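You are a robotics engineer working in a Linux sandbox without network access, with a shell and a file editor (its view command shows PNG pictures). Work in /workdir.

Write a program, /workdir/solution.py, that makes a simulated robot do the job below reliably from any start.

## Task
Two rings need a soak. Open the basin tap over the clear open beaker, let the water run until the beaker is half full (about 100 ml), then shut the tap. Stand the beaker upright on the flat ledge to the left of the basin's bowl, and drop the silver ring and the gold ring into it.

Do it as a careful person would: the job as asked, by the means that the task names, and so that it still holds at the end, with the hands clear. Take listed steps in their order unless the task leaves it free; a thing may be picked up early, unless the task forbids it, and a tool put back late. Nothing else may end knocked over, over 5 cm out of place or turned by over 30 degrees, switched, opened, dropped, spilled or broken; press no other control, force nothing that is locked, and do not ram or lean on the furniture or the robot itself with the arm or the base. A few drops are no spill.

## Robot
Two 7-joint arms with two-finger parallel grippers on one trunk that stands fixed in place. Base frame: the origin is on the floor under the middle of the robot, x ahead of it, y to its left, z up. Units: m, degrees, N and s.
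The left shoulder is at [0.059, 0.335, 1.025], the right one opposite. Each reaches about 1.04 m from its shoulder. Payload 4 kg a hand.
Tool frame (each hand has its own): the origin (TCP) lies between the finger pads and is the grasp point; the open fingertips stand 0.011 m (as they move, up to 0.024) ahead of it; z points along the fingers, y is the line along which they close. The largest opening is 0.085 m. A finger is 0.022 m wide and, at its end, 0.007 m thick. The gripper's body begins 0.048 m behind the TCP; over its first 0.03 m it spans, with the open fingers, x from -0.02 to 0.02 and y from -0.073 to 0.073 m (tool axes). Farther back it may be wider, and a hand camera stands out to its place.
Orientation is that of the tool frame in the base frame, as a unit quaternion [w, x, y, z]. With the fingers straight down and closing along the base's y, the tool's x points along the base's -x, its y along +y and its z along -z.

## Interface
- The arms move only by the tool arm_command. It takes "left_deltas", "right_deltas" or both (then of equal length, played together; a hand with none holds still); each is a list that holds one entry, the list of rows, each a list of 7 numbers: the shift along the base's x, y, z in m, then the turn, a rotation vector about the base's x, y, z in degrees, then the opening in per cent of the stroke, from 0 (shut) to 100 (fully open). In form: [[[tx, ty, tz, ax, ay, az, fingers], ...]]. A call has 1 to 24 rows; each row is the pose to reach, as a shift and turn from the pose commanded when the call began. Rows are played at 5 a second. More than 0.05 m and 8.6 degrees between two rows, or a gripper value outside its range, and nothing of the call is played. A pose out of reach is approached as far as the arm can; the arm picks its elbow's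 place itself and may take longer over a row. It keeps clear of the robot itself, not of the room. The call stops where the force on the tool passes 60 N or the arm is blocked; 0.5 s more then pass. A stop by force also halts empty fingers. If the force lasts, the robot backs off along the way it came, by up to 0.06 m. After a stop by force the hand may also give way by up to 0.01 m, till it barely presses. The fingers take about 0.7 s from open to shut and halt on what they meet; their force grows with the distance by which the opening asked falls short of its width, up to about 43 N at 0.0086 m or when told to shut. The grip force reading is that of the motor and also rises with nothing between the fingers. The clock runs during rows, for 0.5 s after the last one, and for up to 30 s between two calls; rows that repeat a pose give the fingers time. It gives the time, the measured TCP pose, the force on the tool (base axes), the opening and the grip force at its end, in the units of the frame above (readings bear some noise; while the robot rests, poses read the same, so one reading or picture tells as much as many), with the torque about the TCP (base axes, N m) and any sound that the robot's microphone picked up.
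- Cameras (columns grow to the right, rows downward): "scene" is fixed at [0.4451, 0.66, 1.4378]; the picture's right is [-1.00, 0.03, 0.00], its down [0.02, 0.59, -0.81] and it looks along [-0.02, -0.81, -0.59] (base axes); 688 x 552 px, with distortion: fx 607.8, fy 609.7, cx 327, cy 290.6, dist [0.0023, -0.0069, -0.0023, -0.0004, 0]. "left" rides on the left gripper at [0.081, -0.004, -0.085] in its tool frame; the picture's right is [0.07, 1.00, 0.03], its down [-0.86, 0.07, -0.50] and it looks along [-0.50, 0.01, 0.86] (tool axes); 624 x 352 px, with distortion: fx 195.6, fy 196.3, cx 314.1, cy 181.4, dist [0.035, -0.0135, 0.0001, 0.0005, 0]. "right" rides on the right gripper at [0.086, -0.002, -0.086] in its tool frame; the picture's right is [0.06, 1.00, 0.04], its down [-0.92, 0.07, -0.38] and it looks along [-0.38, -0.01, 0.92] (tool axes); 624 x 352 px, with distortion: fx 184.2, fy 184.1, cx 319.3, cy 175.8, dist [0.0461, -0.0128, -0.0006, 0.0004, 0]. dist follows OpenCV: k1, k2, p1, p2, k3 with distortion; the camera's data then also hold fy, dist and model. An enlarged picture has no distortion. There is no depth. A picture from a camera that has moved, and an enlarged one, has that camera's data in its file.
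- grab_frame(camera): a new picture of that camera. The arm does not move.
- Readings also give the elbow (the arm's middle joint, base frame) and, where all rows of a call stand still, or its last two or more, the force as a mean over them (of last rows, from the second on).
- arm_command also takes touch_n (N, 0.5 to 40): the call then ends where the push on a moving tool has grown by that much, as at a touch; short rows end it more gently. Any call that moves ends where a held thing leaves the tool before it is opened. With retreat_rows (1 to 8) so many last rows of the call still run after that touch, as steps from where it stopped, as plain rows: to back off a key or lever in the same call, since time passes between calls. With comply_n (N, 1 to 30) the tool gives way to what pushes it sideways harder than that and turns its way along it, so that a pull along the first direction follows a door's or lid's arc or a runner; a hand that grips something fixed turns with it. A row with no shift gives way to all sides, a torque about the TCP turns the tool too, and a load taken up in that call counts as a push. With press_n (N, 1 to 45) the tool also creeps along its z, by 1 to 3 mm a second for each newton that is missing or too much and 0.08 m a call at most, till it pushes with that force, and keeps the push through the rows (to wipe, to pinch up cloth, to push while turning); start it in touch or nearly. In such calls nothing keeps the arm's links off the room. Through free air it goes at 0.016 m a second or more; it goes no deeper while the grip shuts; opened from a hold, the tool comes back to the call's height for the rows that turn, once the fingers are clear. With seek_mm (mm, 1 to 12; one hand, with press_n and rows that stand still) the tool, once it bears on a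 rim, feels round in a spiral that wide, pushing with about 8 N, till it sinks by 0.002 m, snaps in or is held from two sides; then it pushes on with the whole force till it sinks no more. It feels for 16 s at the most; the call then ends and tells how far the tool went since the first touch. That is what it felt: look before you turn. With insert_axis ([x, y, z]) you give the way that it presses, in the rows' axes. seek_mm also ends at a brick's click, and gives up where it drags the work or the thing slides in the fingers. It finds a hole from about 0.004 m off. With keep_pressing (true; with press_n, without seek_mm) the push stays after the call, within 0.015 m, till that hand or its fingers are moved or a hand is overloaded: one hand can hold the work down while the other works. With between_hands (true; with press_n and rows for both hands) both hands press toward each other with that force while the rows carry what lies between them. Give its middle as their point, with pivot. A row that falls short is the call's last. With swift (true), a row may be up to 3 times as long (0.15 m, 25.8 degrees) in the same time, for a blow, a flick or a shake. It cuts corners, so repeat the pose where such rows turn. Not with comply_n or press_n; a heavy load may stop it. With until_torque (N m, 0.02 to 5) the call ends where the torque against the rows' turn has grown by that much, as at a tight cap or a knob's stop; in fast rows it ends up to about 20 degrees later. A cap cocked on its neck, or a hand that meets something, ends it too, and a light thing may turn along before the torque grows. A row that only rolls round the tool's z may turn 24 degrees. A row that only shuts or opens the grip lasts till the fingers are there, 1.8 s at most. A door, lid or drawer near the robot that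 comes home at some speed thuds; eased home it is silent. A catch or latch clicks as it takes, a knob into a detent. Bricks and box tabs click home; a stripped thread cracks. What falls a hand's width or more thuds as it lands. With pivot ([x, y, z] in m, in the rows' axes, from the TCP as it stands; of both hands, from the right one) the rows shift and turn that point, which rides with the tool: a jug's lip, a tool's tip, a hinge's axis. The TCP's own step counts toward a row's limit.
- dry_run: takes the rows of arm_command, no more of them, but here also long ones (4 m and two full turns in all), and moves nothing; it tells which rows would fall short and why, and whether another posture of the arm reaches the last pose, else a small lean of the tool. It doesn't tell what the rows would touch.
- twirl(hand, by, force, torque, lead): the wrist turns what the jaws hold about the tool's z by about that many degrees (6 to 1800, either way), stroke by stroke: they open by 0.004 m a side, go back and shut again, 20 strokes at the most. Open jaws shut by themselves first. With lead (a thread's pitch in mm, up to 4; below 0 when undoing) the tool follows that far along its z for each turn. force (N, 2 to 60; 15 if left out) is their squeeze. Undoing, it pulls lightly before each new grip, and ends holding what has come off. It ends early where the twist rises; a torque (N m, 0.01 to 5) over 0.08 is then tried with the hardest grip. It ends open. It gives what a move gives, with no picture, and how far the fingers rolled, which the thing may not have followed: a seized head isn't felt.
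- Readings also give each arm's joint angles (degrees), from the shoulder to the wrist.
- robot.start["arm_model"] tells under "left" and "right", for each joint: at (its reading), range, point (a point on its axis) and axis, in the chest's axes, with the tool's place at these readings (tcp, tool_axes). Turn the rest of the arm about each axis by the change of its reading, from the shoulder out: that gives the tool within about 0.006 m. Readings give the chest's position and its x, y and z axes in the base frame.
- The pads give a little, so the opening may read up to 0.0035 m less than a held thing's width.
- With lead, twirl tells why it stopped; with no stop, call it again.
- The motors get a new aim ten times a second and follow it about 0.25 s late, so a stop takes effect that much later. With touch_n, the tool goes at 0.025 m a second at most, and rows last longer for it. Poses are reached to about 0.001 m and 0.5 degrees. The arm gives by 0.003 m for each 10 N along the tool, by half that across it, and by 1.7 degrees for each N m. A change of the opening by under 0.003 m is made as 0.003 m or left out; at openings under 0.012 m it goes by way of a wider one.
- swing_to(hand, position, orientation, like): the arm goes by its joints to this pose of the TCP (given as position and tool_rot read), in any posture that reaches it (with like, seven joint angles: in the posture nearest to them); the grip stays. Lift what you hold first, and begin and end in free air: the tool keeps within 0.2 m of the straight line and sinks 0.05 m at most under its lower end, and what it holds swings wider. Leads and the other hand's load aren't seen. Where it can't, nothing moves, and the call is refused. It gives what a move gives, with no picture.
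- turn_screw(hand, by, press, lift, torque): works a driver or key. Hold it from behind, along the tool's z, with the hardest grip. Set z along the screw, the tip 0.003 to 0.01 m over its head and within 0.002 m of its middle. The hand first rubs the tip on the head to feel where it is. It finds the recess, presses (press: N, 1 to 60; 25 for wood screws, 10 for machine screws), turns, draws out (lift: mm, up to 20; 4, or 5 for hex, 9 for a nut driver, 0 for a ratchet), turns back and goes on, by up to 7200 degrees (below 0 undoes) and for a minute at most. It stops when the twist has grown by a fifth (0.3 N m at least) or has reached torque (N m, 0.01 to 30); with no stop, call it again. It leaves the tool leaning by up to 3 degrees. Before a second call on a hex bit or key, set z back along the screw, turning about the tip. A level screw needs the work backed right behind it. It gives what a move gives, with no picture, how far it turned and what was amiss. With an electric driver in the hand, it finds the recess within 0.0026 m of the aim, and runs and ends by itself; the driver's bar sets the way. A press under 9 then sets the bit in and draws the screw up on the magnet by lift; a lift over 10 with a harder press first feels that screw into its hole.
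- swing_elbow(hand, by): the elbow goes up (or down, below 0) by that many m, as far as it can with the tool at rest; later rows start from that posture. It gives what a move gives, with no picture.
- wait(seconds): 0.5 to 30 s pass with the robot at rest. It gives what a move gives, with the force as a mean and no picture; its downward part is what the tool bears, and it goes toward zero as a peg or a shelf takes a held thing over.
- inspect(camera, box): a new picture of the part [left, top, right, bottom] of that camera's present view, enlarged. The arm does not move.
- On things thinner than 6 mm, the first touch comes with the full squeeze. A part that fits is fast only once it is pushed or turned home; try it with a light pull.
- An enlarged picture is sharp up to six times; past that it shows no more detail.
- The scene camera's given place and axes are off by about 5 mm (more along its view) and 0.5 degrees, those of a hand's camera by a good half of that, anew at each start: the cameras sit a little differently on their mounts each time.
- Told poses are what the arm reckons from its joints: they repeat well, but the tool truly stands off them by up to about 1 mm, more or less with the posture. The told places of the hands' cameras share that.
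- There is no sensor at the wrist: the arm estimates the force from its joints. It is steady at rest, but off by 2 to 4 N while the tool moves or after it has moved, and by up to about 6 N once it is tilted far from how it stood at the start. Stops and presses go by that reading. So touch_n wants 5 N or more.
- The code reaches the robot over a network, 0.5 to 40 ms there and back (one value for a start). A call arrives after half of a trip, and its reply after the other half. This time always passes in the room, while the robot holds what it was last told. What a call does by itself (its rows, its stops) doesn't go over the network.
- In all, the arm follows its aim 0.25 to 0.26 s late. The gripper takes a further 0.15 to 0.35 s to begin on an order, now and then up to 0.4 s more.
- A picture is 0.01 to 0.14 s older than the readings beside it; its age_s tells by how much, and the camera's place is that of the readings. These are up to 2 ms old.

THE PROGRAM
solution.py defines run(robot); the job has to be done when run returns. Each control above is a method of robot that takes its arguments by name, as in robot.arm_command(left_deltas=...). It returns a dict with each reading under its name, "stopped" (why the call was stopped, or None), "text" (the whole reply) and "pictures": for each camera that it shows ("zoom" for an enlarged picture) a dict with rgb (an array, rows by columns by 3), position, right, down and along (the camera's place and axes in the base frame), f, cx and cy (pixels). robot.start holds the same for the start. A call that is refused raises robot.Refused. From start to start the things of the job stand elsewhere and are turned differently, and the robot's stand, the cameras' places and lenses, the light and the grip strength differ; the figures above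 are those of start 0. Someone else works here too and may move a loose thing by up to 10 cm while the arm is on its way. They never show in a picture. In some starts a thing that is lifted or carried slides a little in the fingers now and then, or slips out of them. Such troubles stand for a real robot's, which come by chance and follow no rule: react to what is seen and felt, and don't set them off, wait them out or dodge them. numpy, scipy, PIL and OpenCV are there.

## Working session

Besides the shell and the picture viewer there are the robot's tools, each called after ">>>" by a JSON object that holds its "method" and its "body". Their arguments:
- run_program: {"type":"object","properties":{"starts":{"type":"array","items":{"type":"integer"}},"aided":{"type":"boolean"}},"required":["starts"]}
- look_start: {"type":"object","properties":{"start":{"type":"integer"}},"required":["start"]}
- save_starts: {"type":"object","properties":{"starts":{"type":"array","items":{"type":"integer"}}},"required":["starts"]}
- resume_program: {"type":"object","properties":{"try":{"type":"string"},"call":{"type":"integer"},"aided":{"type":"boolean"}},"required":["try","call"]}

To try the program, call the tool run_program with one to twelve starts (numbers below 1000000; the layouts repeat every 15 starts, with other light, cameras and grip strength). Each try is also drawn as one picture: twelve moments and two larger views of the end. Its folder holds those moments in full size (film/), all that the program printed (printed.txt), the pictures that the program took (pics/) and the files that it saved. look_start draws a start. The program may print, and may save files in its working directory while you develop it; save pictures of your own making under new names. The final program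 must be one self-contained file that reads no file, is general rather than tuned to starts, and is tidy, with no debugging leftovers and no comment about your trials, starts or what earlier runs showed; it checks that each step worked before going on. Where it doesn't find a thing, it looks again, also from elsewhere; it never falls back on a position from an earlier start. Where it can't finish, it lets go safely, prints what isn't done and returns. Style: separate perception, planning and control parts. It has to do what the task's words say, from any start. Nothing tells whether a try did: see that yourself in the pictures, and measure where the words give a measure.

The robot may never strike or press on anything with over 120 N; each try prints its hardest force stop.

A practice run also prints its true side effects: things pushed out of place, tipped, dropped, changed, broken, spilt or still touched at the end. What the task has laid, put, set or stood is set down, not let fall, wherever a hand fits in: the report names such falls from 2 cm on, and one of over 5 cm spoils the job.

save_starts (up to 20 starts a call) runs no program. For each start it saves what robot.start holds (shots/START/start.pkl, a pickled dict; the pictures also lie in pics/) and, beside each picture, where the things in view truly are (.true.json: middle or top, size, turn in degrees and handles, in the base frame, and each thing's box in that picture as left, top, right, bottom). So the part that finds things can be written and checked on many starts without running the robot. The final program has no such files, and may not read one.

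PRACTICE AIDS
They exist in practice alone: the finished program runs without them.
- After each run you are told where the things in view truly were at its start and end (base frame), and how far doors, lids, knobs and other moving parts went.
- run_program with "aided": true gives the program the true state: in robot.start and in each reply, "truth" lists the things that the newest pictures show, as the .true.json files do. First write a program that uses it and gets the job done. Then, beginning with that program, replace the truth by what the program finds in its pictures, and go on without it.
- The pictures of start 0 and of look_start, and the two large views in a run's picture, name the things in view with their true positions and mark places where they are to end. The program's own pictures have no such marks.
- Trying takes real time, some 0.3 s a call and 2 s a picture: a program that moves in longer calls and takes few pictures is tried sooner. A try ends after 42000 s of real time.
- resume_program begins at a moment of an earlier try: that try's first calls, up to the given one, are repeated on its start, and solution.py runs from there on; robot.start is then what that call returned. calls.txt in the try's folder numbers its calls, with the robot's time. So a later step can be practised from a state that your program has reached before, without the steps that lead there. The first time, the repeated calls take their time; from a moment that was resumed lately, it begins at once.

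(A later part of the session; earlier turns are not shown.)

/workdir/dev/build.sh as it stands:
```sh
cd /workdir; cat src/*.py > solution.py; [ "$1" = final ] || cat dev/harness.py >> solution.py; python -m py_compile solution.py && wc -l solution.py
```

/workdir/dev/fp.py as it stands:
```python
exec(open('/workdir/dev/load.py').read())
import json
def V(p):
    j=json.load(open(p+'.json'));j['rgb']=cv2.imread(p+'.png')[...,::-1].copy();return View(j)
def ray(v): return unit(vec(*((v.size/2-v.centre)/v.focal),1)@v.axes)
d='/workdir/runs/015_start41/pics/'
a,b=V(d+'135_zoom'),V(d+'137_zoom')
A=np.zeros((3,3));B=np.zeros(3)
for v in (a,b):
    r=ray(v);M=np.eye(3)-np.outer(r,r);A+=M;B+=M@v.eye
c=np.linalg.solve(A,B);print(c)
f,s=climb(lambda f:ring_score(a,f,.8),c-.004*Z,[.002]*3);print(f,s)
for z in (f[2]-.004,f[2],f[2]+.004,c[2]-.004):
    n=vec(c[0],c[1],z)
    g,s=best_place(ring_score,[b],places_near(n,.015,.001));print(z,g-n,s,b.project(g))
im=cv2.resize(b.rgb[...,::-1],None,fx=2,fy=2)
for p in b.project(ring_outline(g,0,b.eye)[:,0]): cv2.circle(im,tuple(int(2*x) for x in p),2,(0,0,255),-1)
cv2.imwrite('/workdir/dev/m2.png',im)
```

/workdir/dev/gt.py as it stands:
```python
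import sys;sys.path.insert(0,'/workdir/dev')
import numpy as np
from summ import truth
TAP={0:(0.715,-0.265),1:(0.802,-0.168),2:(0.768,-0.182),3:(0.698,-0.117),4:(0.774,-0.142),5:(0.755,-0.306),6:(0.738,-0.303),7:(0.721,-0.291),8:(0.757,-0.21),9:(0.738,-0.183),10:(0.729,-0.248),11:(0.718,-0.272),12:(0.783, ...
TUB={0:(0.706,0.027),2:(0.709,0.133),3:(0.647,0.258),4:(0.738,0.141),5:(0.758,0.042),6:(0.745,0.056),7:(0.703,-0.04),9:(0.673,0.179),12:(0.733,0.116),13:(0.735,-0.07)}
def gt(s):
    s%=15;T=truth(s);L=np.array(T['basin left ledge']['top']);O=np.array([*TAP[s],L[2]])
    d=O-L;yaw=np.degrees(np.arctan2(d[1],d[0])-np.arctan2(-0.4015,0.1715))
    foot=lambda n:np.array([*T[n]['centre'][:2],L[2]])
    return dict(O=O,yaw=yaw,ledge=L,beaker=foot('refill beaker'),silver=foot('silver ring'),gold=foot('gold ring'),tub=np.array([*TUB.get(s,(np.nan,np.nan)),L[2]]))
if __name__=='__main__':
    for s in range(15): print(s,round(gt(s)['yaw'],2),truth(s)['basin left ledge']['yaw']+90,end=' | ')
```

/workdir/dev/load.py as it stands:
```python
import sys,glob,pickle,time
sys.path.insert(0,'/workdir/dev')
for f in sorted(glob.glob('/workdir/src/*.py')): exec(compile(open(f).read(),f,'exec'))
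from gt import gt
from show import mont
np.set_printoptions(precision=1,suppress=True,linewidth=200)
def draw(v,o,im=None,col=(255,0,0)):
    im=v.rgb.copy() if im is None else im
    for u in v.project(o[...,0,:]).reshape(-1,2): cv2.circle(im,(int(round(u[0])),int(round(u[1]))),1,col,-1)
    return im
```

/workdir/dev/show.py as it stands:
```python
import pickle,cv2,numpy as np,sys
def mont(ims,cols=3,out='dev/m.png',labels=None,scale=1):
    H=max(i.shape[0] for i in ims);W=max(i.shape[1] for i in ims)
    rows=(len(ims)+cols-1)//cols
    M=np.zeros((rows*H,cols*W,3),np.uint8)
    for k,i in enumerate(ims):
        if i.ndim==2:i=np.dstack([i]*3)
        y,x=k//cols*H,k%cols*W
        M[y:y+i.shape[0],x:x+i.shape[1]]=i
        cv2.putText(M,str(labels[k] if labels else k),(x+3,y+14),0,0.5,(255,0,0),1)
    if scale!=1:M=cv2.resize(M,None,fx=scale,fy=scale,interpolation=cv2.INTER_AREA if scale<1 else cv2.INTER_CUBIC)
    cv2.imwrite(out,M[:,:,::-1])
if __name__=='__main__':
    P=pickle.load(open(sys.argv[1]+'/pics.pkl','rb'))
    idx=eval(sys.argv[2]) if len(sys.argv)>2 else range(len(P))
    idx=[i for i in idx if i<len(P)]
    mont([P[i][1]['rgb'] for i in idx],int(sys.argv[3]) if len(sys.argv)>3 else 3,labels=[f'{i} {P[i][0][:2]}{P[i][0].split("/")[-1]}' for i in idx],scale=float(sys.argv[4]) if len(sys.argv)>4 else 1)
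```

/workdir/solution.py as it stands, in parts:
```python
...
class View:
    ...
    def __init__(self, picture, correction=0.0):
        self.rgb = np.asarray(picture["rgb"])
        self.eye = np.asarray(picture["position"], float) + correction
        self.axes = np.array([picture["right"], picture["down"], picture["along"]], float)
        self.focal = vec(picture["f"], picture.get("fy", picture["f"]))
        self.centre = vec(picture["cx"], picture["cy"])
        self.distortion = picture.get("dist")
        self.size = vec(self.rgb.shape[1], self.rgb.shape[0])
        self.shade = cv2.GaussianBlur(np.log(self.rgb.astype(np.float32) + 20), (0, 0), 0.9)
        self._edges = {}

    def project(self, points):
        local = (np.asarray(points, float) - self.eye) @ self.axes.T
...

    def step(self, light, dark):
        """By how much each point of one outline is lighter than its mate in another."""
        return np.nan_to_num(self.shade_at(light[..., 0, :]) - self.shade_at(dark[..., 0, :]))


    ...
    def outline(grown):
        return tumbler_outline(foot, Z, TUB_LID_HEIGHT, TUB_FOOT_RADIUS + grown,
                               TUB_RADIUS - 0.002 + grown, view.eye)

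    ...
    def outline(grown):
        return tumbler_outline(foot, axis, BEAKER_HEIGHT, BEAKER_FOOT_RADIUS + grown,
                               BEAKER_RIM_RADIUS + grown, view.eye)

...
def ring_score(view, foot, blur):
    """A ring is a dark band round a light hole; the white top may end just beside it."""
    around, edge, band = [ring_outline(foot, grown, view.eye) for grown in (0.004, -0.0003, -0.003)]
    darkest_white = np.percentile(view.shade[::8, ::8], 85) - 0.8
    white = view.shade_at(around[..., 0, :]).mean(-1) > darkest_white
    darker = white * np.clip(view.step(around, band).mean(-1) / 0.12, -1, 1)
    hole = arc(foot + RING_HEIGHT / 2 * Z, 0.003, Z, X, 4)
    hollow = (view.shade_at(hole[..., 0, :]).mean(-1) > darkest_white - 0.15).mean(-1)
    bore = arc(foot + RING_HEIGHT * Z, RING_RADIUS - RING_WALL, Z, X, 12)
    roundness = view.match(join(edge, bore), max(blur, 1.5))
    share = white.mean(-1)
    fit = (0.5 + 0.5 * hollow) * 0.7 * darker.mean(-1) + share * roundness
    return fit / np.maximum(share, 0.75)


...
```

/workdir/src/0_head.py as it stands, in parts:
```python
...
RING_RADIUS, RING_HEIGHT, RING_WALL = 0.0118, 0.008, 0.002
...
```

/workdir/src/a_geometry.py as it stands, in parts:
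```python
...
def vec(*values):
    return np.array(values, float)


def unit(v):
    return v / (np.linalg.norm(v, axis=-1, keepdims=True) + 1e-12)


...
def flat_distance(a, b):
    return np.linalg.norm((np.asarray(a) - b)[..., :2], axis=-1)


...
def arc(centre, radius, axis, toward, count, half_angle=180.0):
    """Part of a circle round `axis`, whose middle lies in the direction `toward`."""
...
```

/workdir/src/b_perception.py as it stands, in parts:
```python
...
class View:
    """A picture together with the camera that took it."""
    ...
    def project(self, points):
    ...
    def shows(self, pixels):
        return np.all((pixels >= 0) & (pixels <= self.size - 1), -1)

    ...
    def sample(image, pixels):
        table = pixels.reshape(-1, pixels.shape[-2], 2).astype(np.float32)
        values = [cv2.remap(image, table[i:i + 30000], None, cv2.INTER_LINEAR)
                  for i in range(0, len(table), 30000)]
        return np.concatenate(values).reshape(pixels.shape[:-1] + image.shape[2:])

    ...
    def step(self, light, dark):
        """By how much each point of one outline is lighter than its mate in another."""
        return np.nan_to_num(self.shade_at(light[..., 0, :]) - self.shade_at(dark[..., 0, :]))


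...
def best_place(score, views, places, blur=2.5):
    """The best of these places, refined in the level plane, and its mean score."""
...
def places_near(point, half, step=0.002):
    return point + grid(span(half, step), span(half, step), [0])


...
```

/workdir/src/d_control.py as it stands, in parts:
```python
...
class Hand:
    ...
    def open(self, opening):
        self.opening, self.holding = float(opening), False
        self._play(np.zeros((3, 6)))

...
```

View /workdir/dev/m2.png

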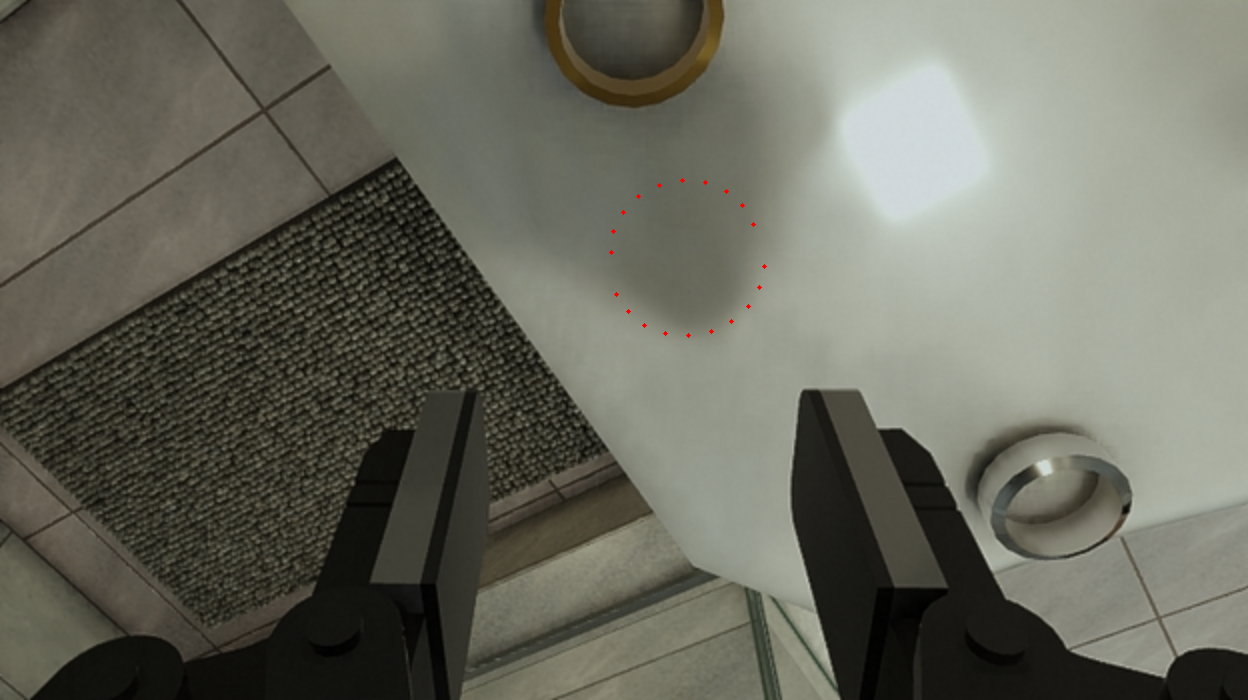

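```bash
cd /workdir && cat > dev/fp2.py <<'E'
exec(open('/workdir/dev/load.py').read())
import json,os
from multiprocessing import Pool
def V(p):
    j=json.load(open(p+'.json'));j['rgb']=cv2.imread(p+'.png')[...,::-1].copy();return View(j)
def ray(v,px=None):
    px=v.size/2 if px is None else px
    return unit(vec(*((px-v.centre)/v.focal),1)@v.axes)
def crisp(view,foot):
    radii=RING_RADIUS+np.arange(-0.005,0.003,0.001)
    circles=arc(foot+RING_HEIGHT*Z,radii[:,None,None,None],Z,X,16)
    return np.median(np.abs(view.step(circles[1:],circles[:-1]).mean(-1)).max(0))
def job(d):
    P=sorted(p[:-5] for p in glob.glob(d+'/pics/*_zoom.json'));P=P[-26:]
    Vs=[V(p) for p in P];out=[]
    # ledge height from two successive close looks straight down
    zs=[]
    for a,b in zip(Vs,Vs[1:]):
        if ray(a)[2]<-.6 and ray(b)[2]<-.6 and abs(a.eye[2]-b.eye[2]-.11)<.003:
            A=np.zeros((3,3));B=np.zeros(3)
            for v in (a,b):
                r=ray(v);M=np.eye(3)-np.outer(r,r);A+=M;B+=M@v.eye
            zs.append(np.linalg.solve(A,B)[2]-.004)
    if not zs: return []
    z=np.median(zs)
    for p,v in zip(P,Vs):
        r=ray(v)
        if r[2]>-.75: continue
        c=v.eye+r*(z-v.eye[2])/r[2];dist=np.linalg.norm(c-v.eye)
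        pl=places_near(c,min(.2,dist*312/v.focal[0]),.002);pl=pl[v.shows(v.project(pl))]
        for k in range(4):
            f,s=best_place(ring_score,[v],pl);pl=pl[flat_distance(pl,f)>.02]
            if s>.7:
                u=v.project(f+.004*Z);h=max(8,int(.022*v.focal[0]/dist))
                im=cv2.getRectSubPix(v.rgb,(2*h,2*h),(float(u[0]),float(u[1])))
                out.append((p[14:],s,crisp(v,f),cv2.resize(im,(90,90))))
    return out
if __name__=='__main__':
    D=[d for pre in sys.argv[1:] for d in sorted(glob.glob(f'/workdir/runs/{pre}_start*'))]
    with Pool(min(8,os.cpu_count())) as p: R=sum(p.map(job,D),[])
    pickle.dump(R,open('/workdir/dev/fp2.pkl','wb'))
    R=[r for r in R if r[1]>.85];R.sort(key=lambda r:r[2]);print(len(R))
    print(np.round(np.percentile([r[2] for r in R],[1,5,10,25,50,90])*1000))
    mont([r[3] for r in R[:84]],14,labels=['%.2f %d'%(r[1],r[2]*1000) for r in R[:84]],scale=1)
E
timeout 560 python dev/fp2.py 011 012 015
```

```text
655
[ 21.  53.  68. 106. 178. 410.]
```

View /workdir/dev/m.png

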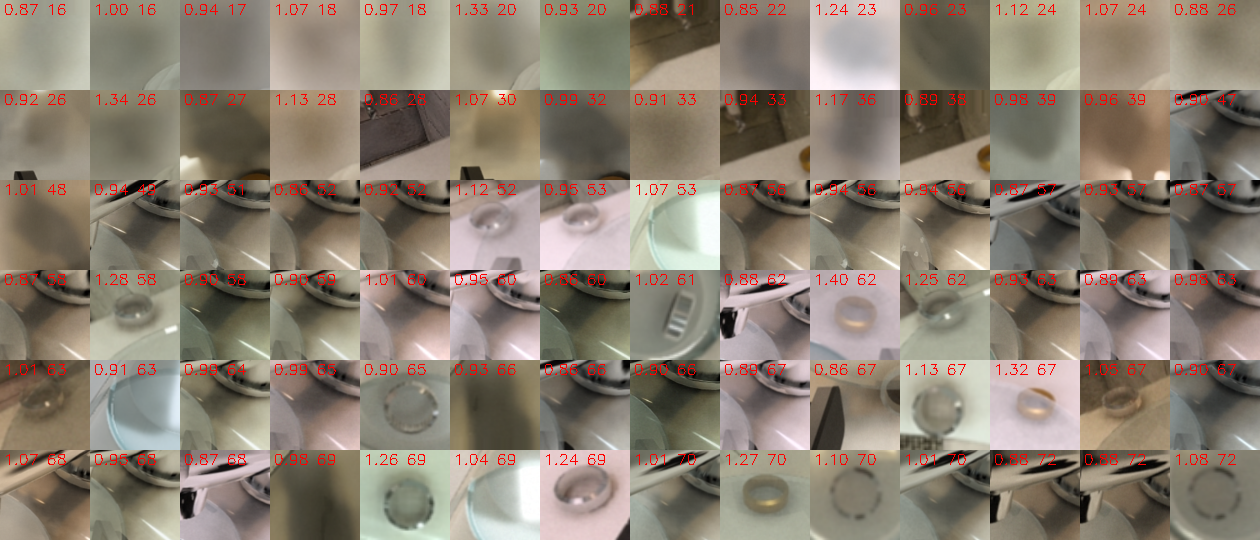

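```bash
cd /workdir && python - <<'E'
s=open('dev/fp2.py').read()
a=s.index('def crisp');b=s.index('def job')
s=s[:a]+'''def crisp(view,foot):
    g=view.shade.mean(-1)
    out=[]
    for s1,s2 in ((2,2),(3,3)):
        det=cv2.GaussianBlur(np.abs(g-cv2.GaussianBlur(g,(0,0),s1)),(0,0),s2)
        bore=arc(foot+RING_HEIGHT*Z,RING_RADIUS-RING_WALL,Z,X,12)
        v=view.sample(det,view.project(bore[...,0,:]))
        out+=[v.mean(),np.median(v),np.percentile(det,25)]
    return out
'''+s[b:]
s=s.replace("        if r[2]>-.75: continue\n","        if r[2]>-.75 or v.eye[2]-z<.1: continue\n").replace("cv2.resize(im,(90,90))))","cv2.resize(im,(90,90)),v.focal[0]/dist/1000,u))")
s=s[:s.index("    R=[r for r in R if r[1]>.85]")]
open('dev/fp2.py','w').write(s)
E
timeout 560 python dev/fp2.py 011 012 015; cat > dev/fp3.py <<'E'
exec(open('/workdir/dev/load.py').read())
R=pickle.load(open('/workdir/dev/fp2.pkl','rb'));k=int(sys.argv[1])
R=[r for r in R if r[1]>.85];R.sort(key=lambda r:r[2][k]);print(len(R))
print(np.round(np.percentile([r[2][k] for r in R],[1,5,10,25,50,90])*1000), 'floor',np.round(np.percentile([r[2][k//3*3+2] for r in R],[1,50,99])*1000,1))
mont([r[3] for r in R[:84]],14,labels=['%.2f %.1f'%(r[1],r[2][k]*1000) for r in R[:84]],scale=1)
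for r in R[:30]: print(r[0],'%.2f'%r[1],np.round(np.array(r[2])*1000,1),'px/mm %.1f'%r[4],r[5])
E
python dev/fp3.py 0
```

```text
616
[ 2. 10. 17. 34. 52. 76.] floor [0.6 2.3 6.6]
012_start32/pics/121_zoom 1.24 [1.  1.  0.7 1.7 1.6 1. ] px/mm 2.8 [108.1  50.9]
015_start41/pics/201_zoom 1.00 [1.5 1.5 1.2 2.5 2.6 1.6] px/mm 1.7 [260.4  71.6]
015_start37/pics/171_zoom 1.07 [1.6 1.6 1.2 2.3 2.3 1.6] px/mm 1.8 [233.9  47.2]
011_start25/pics/175_zoom 1.33 [1.7 1.4 1.1 3.1 2.5 1.6] px/mm 1.8 [243.6  82.6]
015_start37/pics/171_zoom 1.17 [1.8 1.9 1.2 3.1 3.1 1.6] px/mm 1.8 [307.3  16.3]
015_start43/pics/167_zoom 0.94 [1.8 1.8 1.1 2.9 2.7 1.5] px/mm 1.8 [271.7  50.1]
011_start20/pics/188_zoom 0.87 [2.  1.6 1.3 2.8 2.2 1.7] px/mm 1.8 [301.9  28.5]
015_start37/pics/159_zoom 0.85 [2.  2.1 1.4 2.9 3.  1.9] px/mm 2.8 [127.4  52.4]
011_start20/pics/157_zoom 0.97 [2.1 1.9 1.3 3.1 2.7 1.7] px/mm 1.8 [303.1  30.4]
011_start24/pics/169_zoom 0.92 [2.2 2.1 1.8 3.4 3.1 2.5] px/mm 3.0 [438.7 140.7]
015_start38/pics/164_zoom 1.12 [2.3 2.3 1.5 3.2 3.3 2. ] px/mm 1.9 [252.6  64.6]
011_start27/pics/170_zoom 1.34 [2.3 2.3 1.3 3.7 3.6 1.9] px/mm 1.8 [258.  74.]
011_start22/pics/173_zoom 0.93 [2.5 2.4 1.8 3.4 3.3 2.4] px/mm 1.8 [220.1  41. ]
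015_start41/pics/137_zoom 0.98 [2.6 2.7 1.7 4.6 3.9 2.6] px/mm 2.7 [342.3 132.7]
015_start39/pics/171_zoom 1.07 [2.6 2.  1.7 4.2 3.2 2.4] px/mm 3.0 [437.9 141.9]
011_start23/pics/186_zoom 1.13 [2.9 2.7 2.  4.  3.8 2.6] px/mm 1.9 [260.6  64.3]
012_start30/pics/159_zoom 1.01 [3.  3.  1.8 4.3 4.5 2.5] px/mm 3.0 [297.7  58.1]
012_start23/pics/190_zoom 1.07 [3.1 3.2 2.1 4.3 4.2 2.7] px/mm 1.8 [260.1  63.2]
011_start24/pics/169_zoom 0.99 [3.2 3.1 1.8 4.6 4.1 2.5] px/mm 3.0 [273.   80.2]
011_start27/pics/157_zoom 0.96 [3.3 2.6 1.5 4.9 3.7 2.1] px/mm 2.8 [108.7  54.7]
015_start39/pics/171_zoom 0.87 [3.5 3.2 1.7 4.8 4.6 2.4] px/mm 3.0 [263.3  82. ]
012_start33/pics/130_zoom 0.96 [3.6 3.6 2.5 4.7 4.5 3.2] px/mm 3.0 [356.2  61. ]
012_start31/pics/188_zoom 0.88 [3.9 3.5 2.7 4.7 4.4 3.4] px/mm 1.8 [243.9  45.2]
011_start26/pics/175_zoom 0.91 [5.2 5.3 3.5 6.9 6.5 4.4] px/mm 1.8 [266.2  51.7]
011_start27/pics/107_zoom 0.98 [5.3 4.8 3.2 9.9 8.8 5.2] px/mm 1.7 [405.3 315.8]
011_start27/pics/104_zoom 0.93 [ 6.4  6.4  3.5 12.  12.6  5.7] px/mm 1.7 [407.1 322.4]
012_start32/pics/081_zoom 0.99 [ 8.1  7.8  3.1 16.1 15.2  4.5] px/mm 2.4 [447.3 102.4]
012_start32/pics/078_zoom 1.01 [ 8.4  8.5  2.7 16.1 15.   3.8] px/mm 2.4 [447.2 102.9]
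011_start20/pics/107_zoom 0.94 [ 8.5  6.8  2.5 16.6 10.   3.4] px/mm 2.8 [453.6  91.4]
012_start32/pics/084_zoom 0.98 [ 8.7  8.9  3.3 16.2 15.2  4.7] px/mm 2.4 [447.4 102.9]
```

View /workdir/dev/m.png

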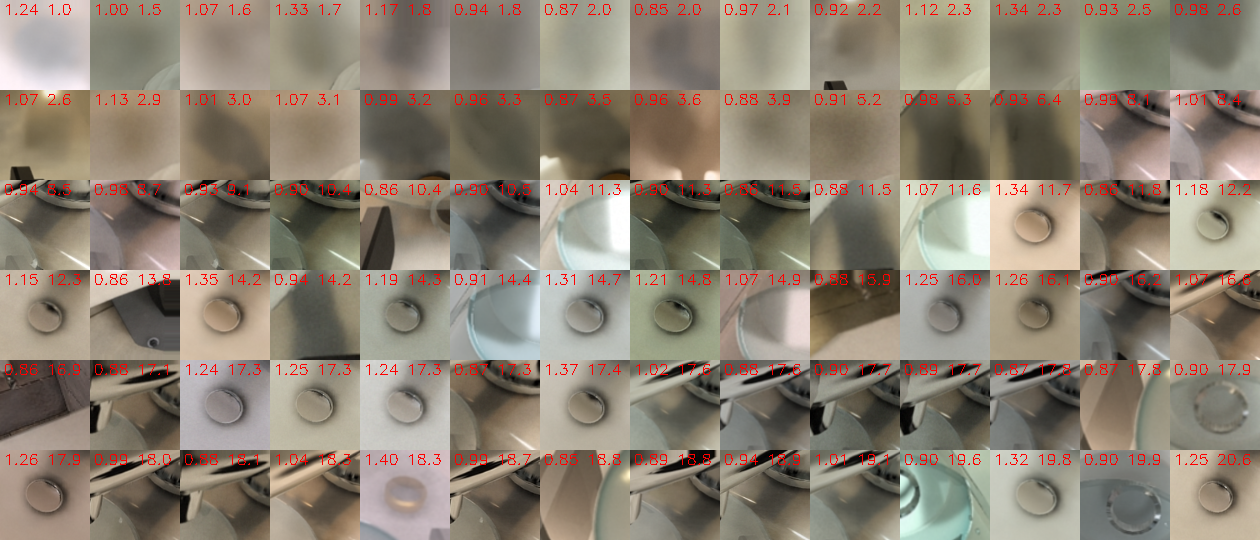

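```bash
cd /workdir && cp solution.py dev/solution_run015.py && grep -ln "def ring_score\|class View" src/*.py && python - <<'E'
import glob
for f in glob.glob('src/*.py'):
    s=o=open(f).read()
    s=s.replace('''        self._edges = {}

    def project''','''        grey = self.shade.mean(-1)
        self._detail = cv2.GaussianBlur(np.abs(grey - cv2.GaussianBlur(grey, (0, 0), 2)), (0, 0), 2)
        self._edges = {}

    def project''')
    s=s.replace('''    def step(self, light, dark):''','''    def detail(self, outline):
        """How much fine contrast there is along an outline."""
        return self.sample(self._detail, self.project(outline[..., 0, :])).mean(-1)

    def step(self, light, dark):''')
    s=s.replace('''    """A ring is a dark band round a light hole; the white top may end just beside it."""
''','''    """A ring is a dark band round a light hole, and crisper than any shadow.

    The white top may end just beside it.
    """
''')
    s=s.replace('''    return fit / np.maximum(share, 0.75)
''','''    crisp = np.minimum(view.detail(bore) / 0.012, 1)
    return crisp * fit / np.maximum(share, 0.75)
''')
    if s!=o: open(f,'w').write(s);print('changed',f)
E
sh dev/build.sh final; diff dev/solution_run015.py solution.py; awk 'length>100' solution.py | wc -l
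cp dev/fp2.pkl dev/fp2_old.pkl; timeout 500 python dev/fp2.py 011 012 015; python - <<'E'
import pickle,numpy as np
O=pickle.load(open('/workdir/dev/fp2_old.pkl','rb'));N=pickle.load(open('/workdir/dev/fp2.pkl','rb'))
lost=0;mv=[]
for o in O:
    if o[1]>1.0 and o[2][0]>.018:
        c=[n for n in N if n[0]==o[0] and np.linalg.norm(n[5]-o[5])<6]
        if not c: lost+=1;print('lost',o[0],o[1],o[5])
        else: mv.append((np.linalg.norm(c[0][5]-o[5]),c[0][1]-o[1]))
print(len(mv),lost,np.abs(mv).max(0))
print('soft candidates still above threshold:',[(n[0],round(n[1],2)) for n in N if n[1]>.85 and n[2][0]<.008])
E
python dev/fp.py
```

```text
src/b_perception.py
changed src/b_perception.py
1265 solution.py
190a191,192
>         grey = self.shade.mean(-1)
>         self._detail = cv2.GaussianBlur(np.abs(grey - cv2.GaussianBlur(grey, (0, 0), 2)), (0, 0), 2)
241a244,247
>     def detail(self, outline):
>         """How much fine contrast there is along an outline."""
>         return self.sample(self._detail, self.project(outline[..., 0, :])).mean(-1)
> 
473c479,482
<     """A ring is a dark band round a light hole; the white top may end just beside it."""
---
>     """A ring is a dark band round a light hole, and crisper than any shadow.
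> 
>     The white top may end just beside it.
>     """
484c493,494
<     return fit / np.maximum(share, 0.75)
---
>     crisp = np.minimum(view.detail(bore) / 0.012, 1)
>     return crisp * fit / np.maximum(share, 0.75)
0
428 0 [0. 0.]
soft candidates still above threshold: []
[0.6 0.3 0.8]
[0.6 0.3 0.8] 1.2637193801985647
0.8265291267205955 [ 0. -0.  0.] 0.24395767746135769 [341.2 123.2]
0.8305291267205955 [ 0. -0.  0.] 0.22519807028485098 [340.4 122.1]
0.8345291267205955 [-0.  0.  0.] 0.31059641603473287 [296.3 208.6]
0.8298512139535057 [ 0. -0.  0.] 0.2283180326752042 [340.7 122.6]
```

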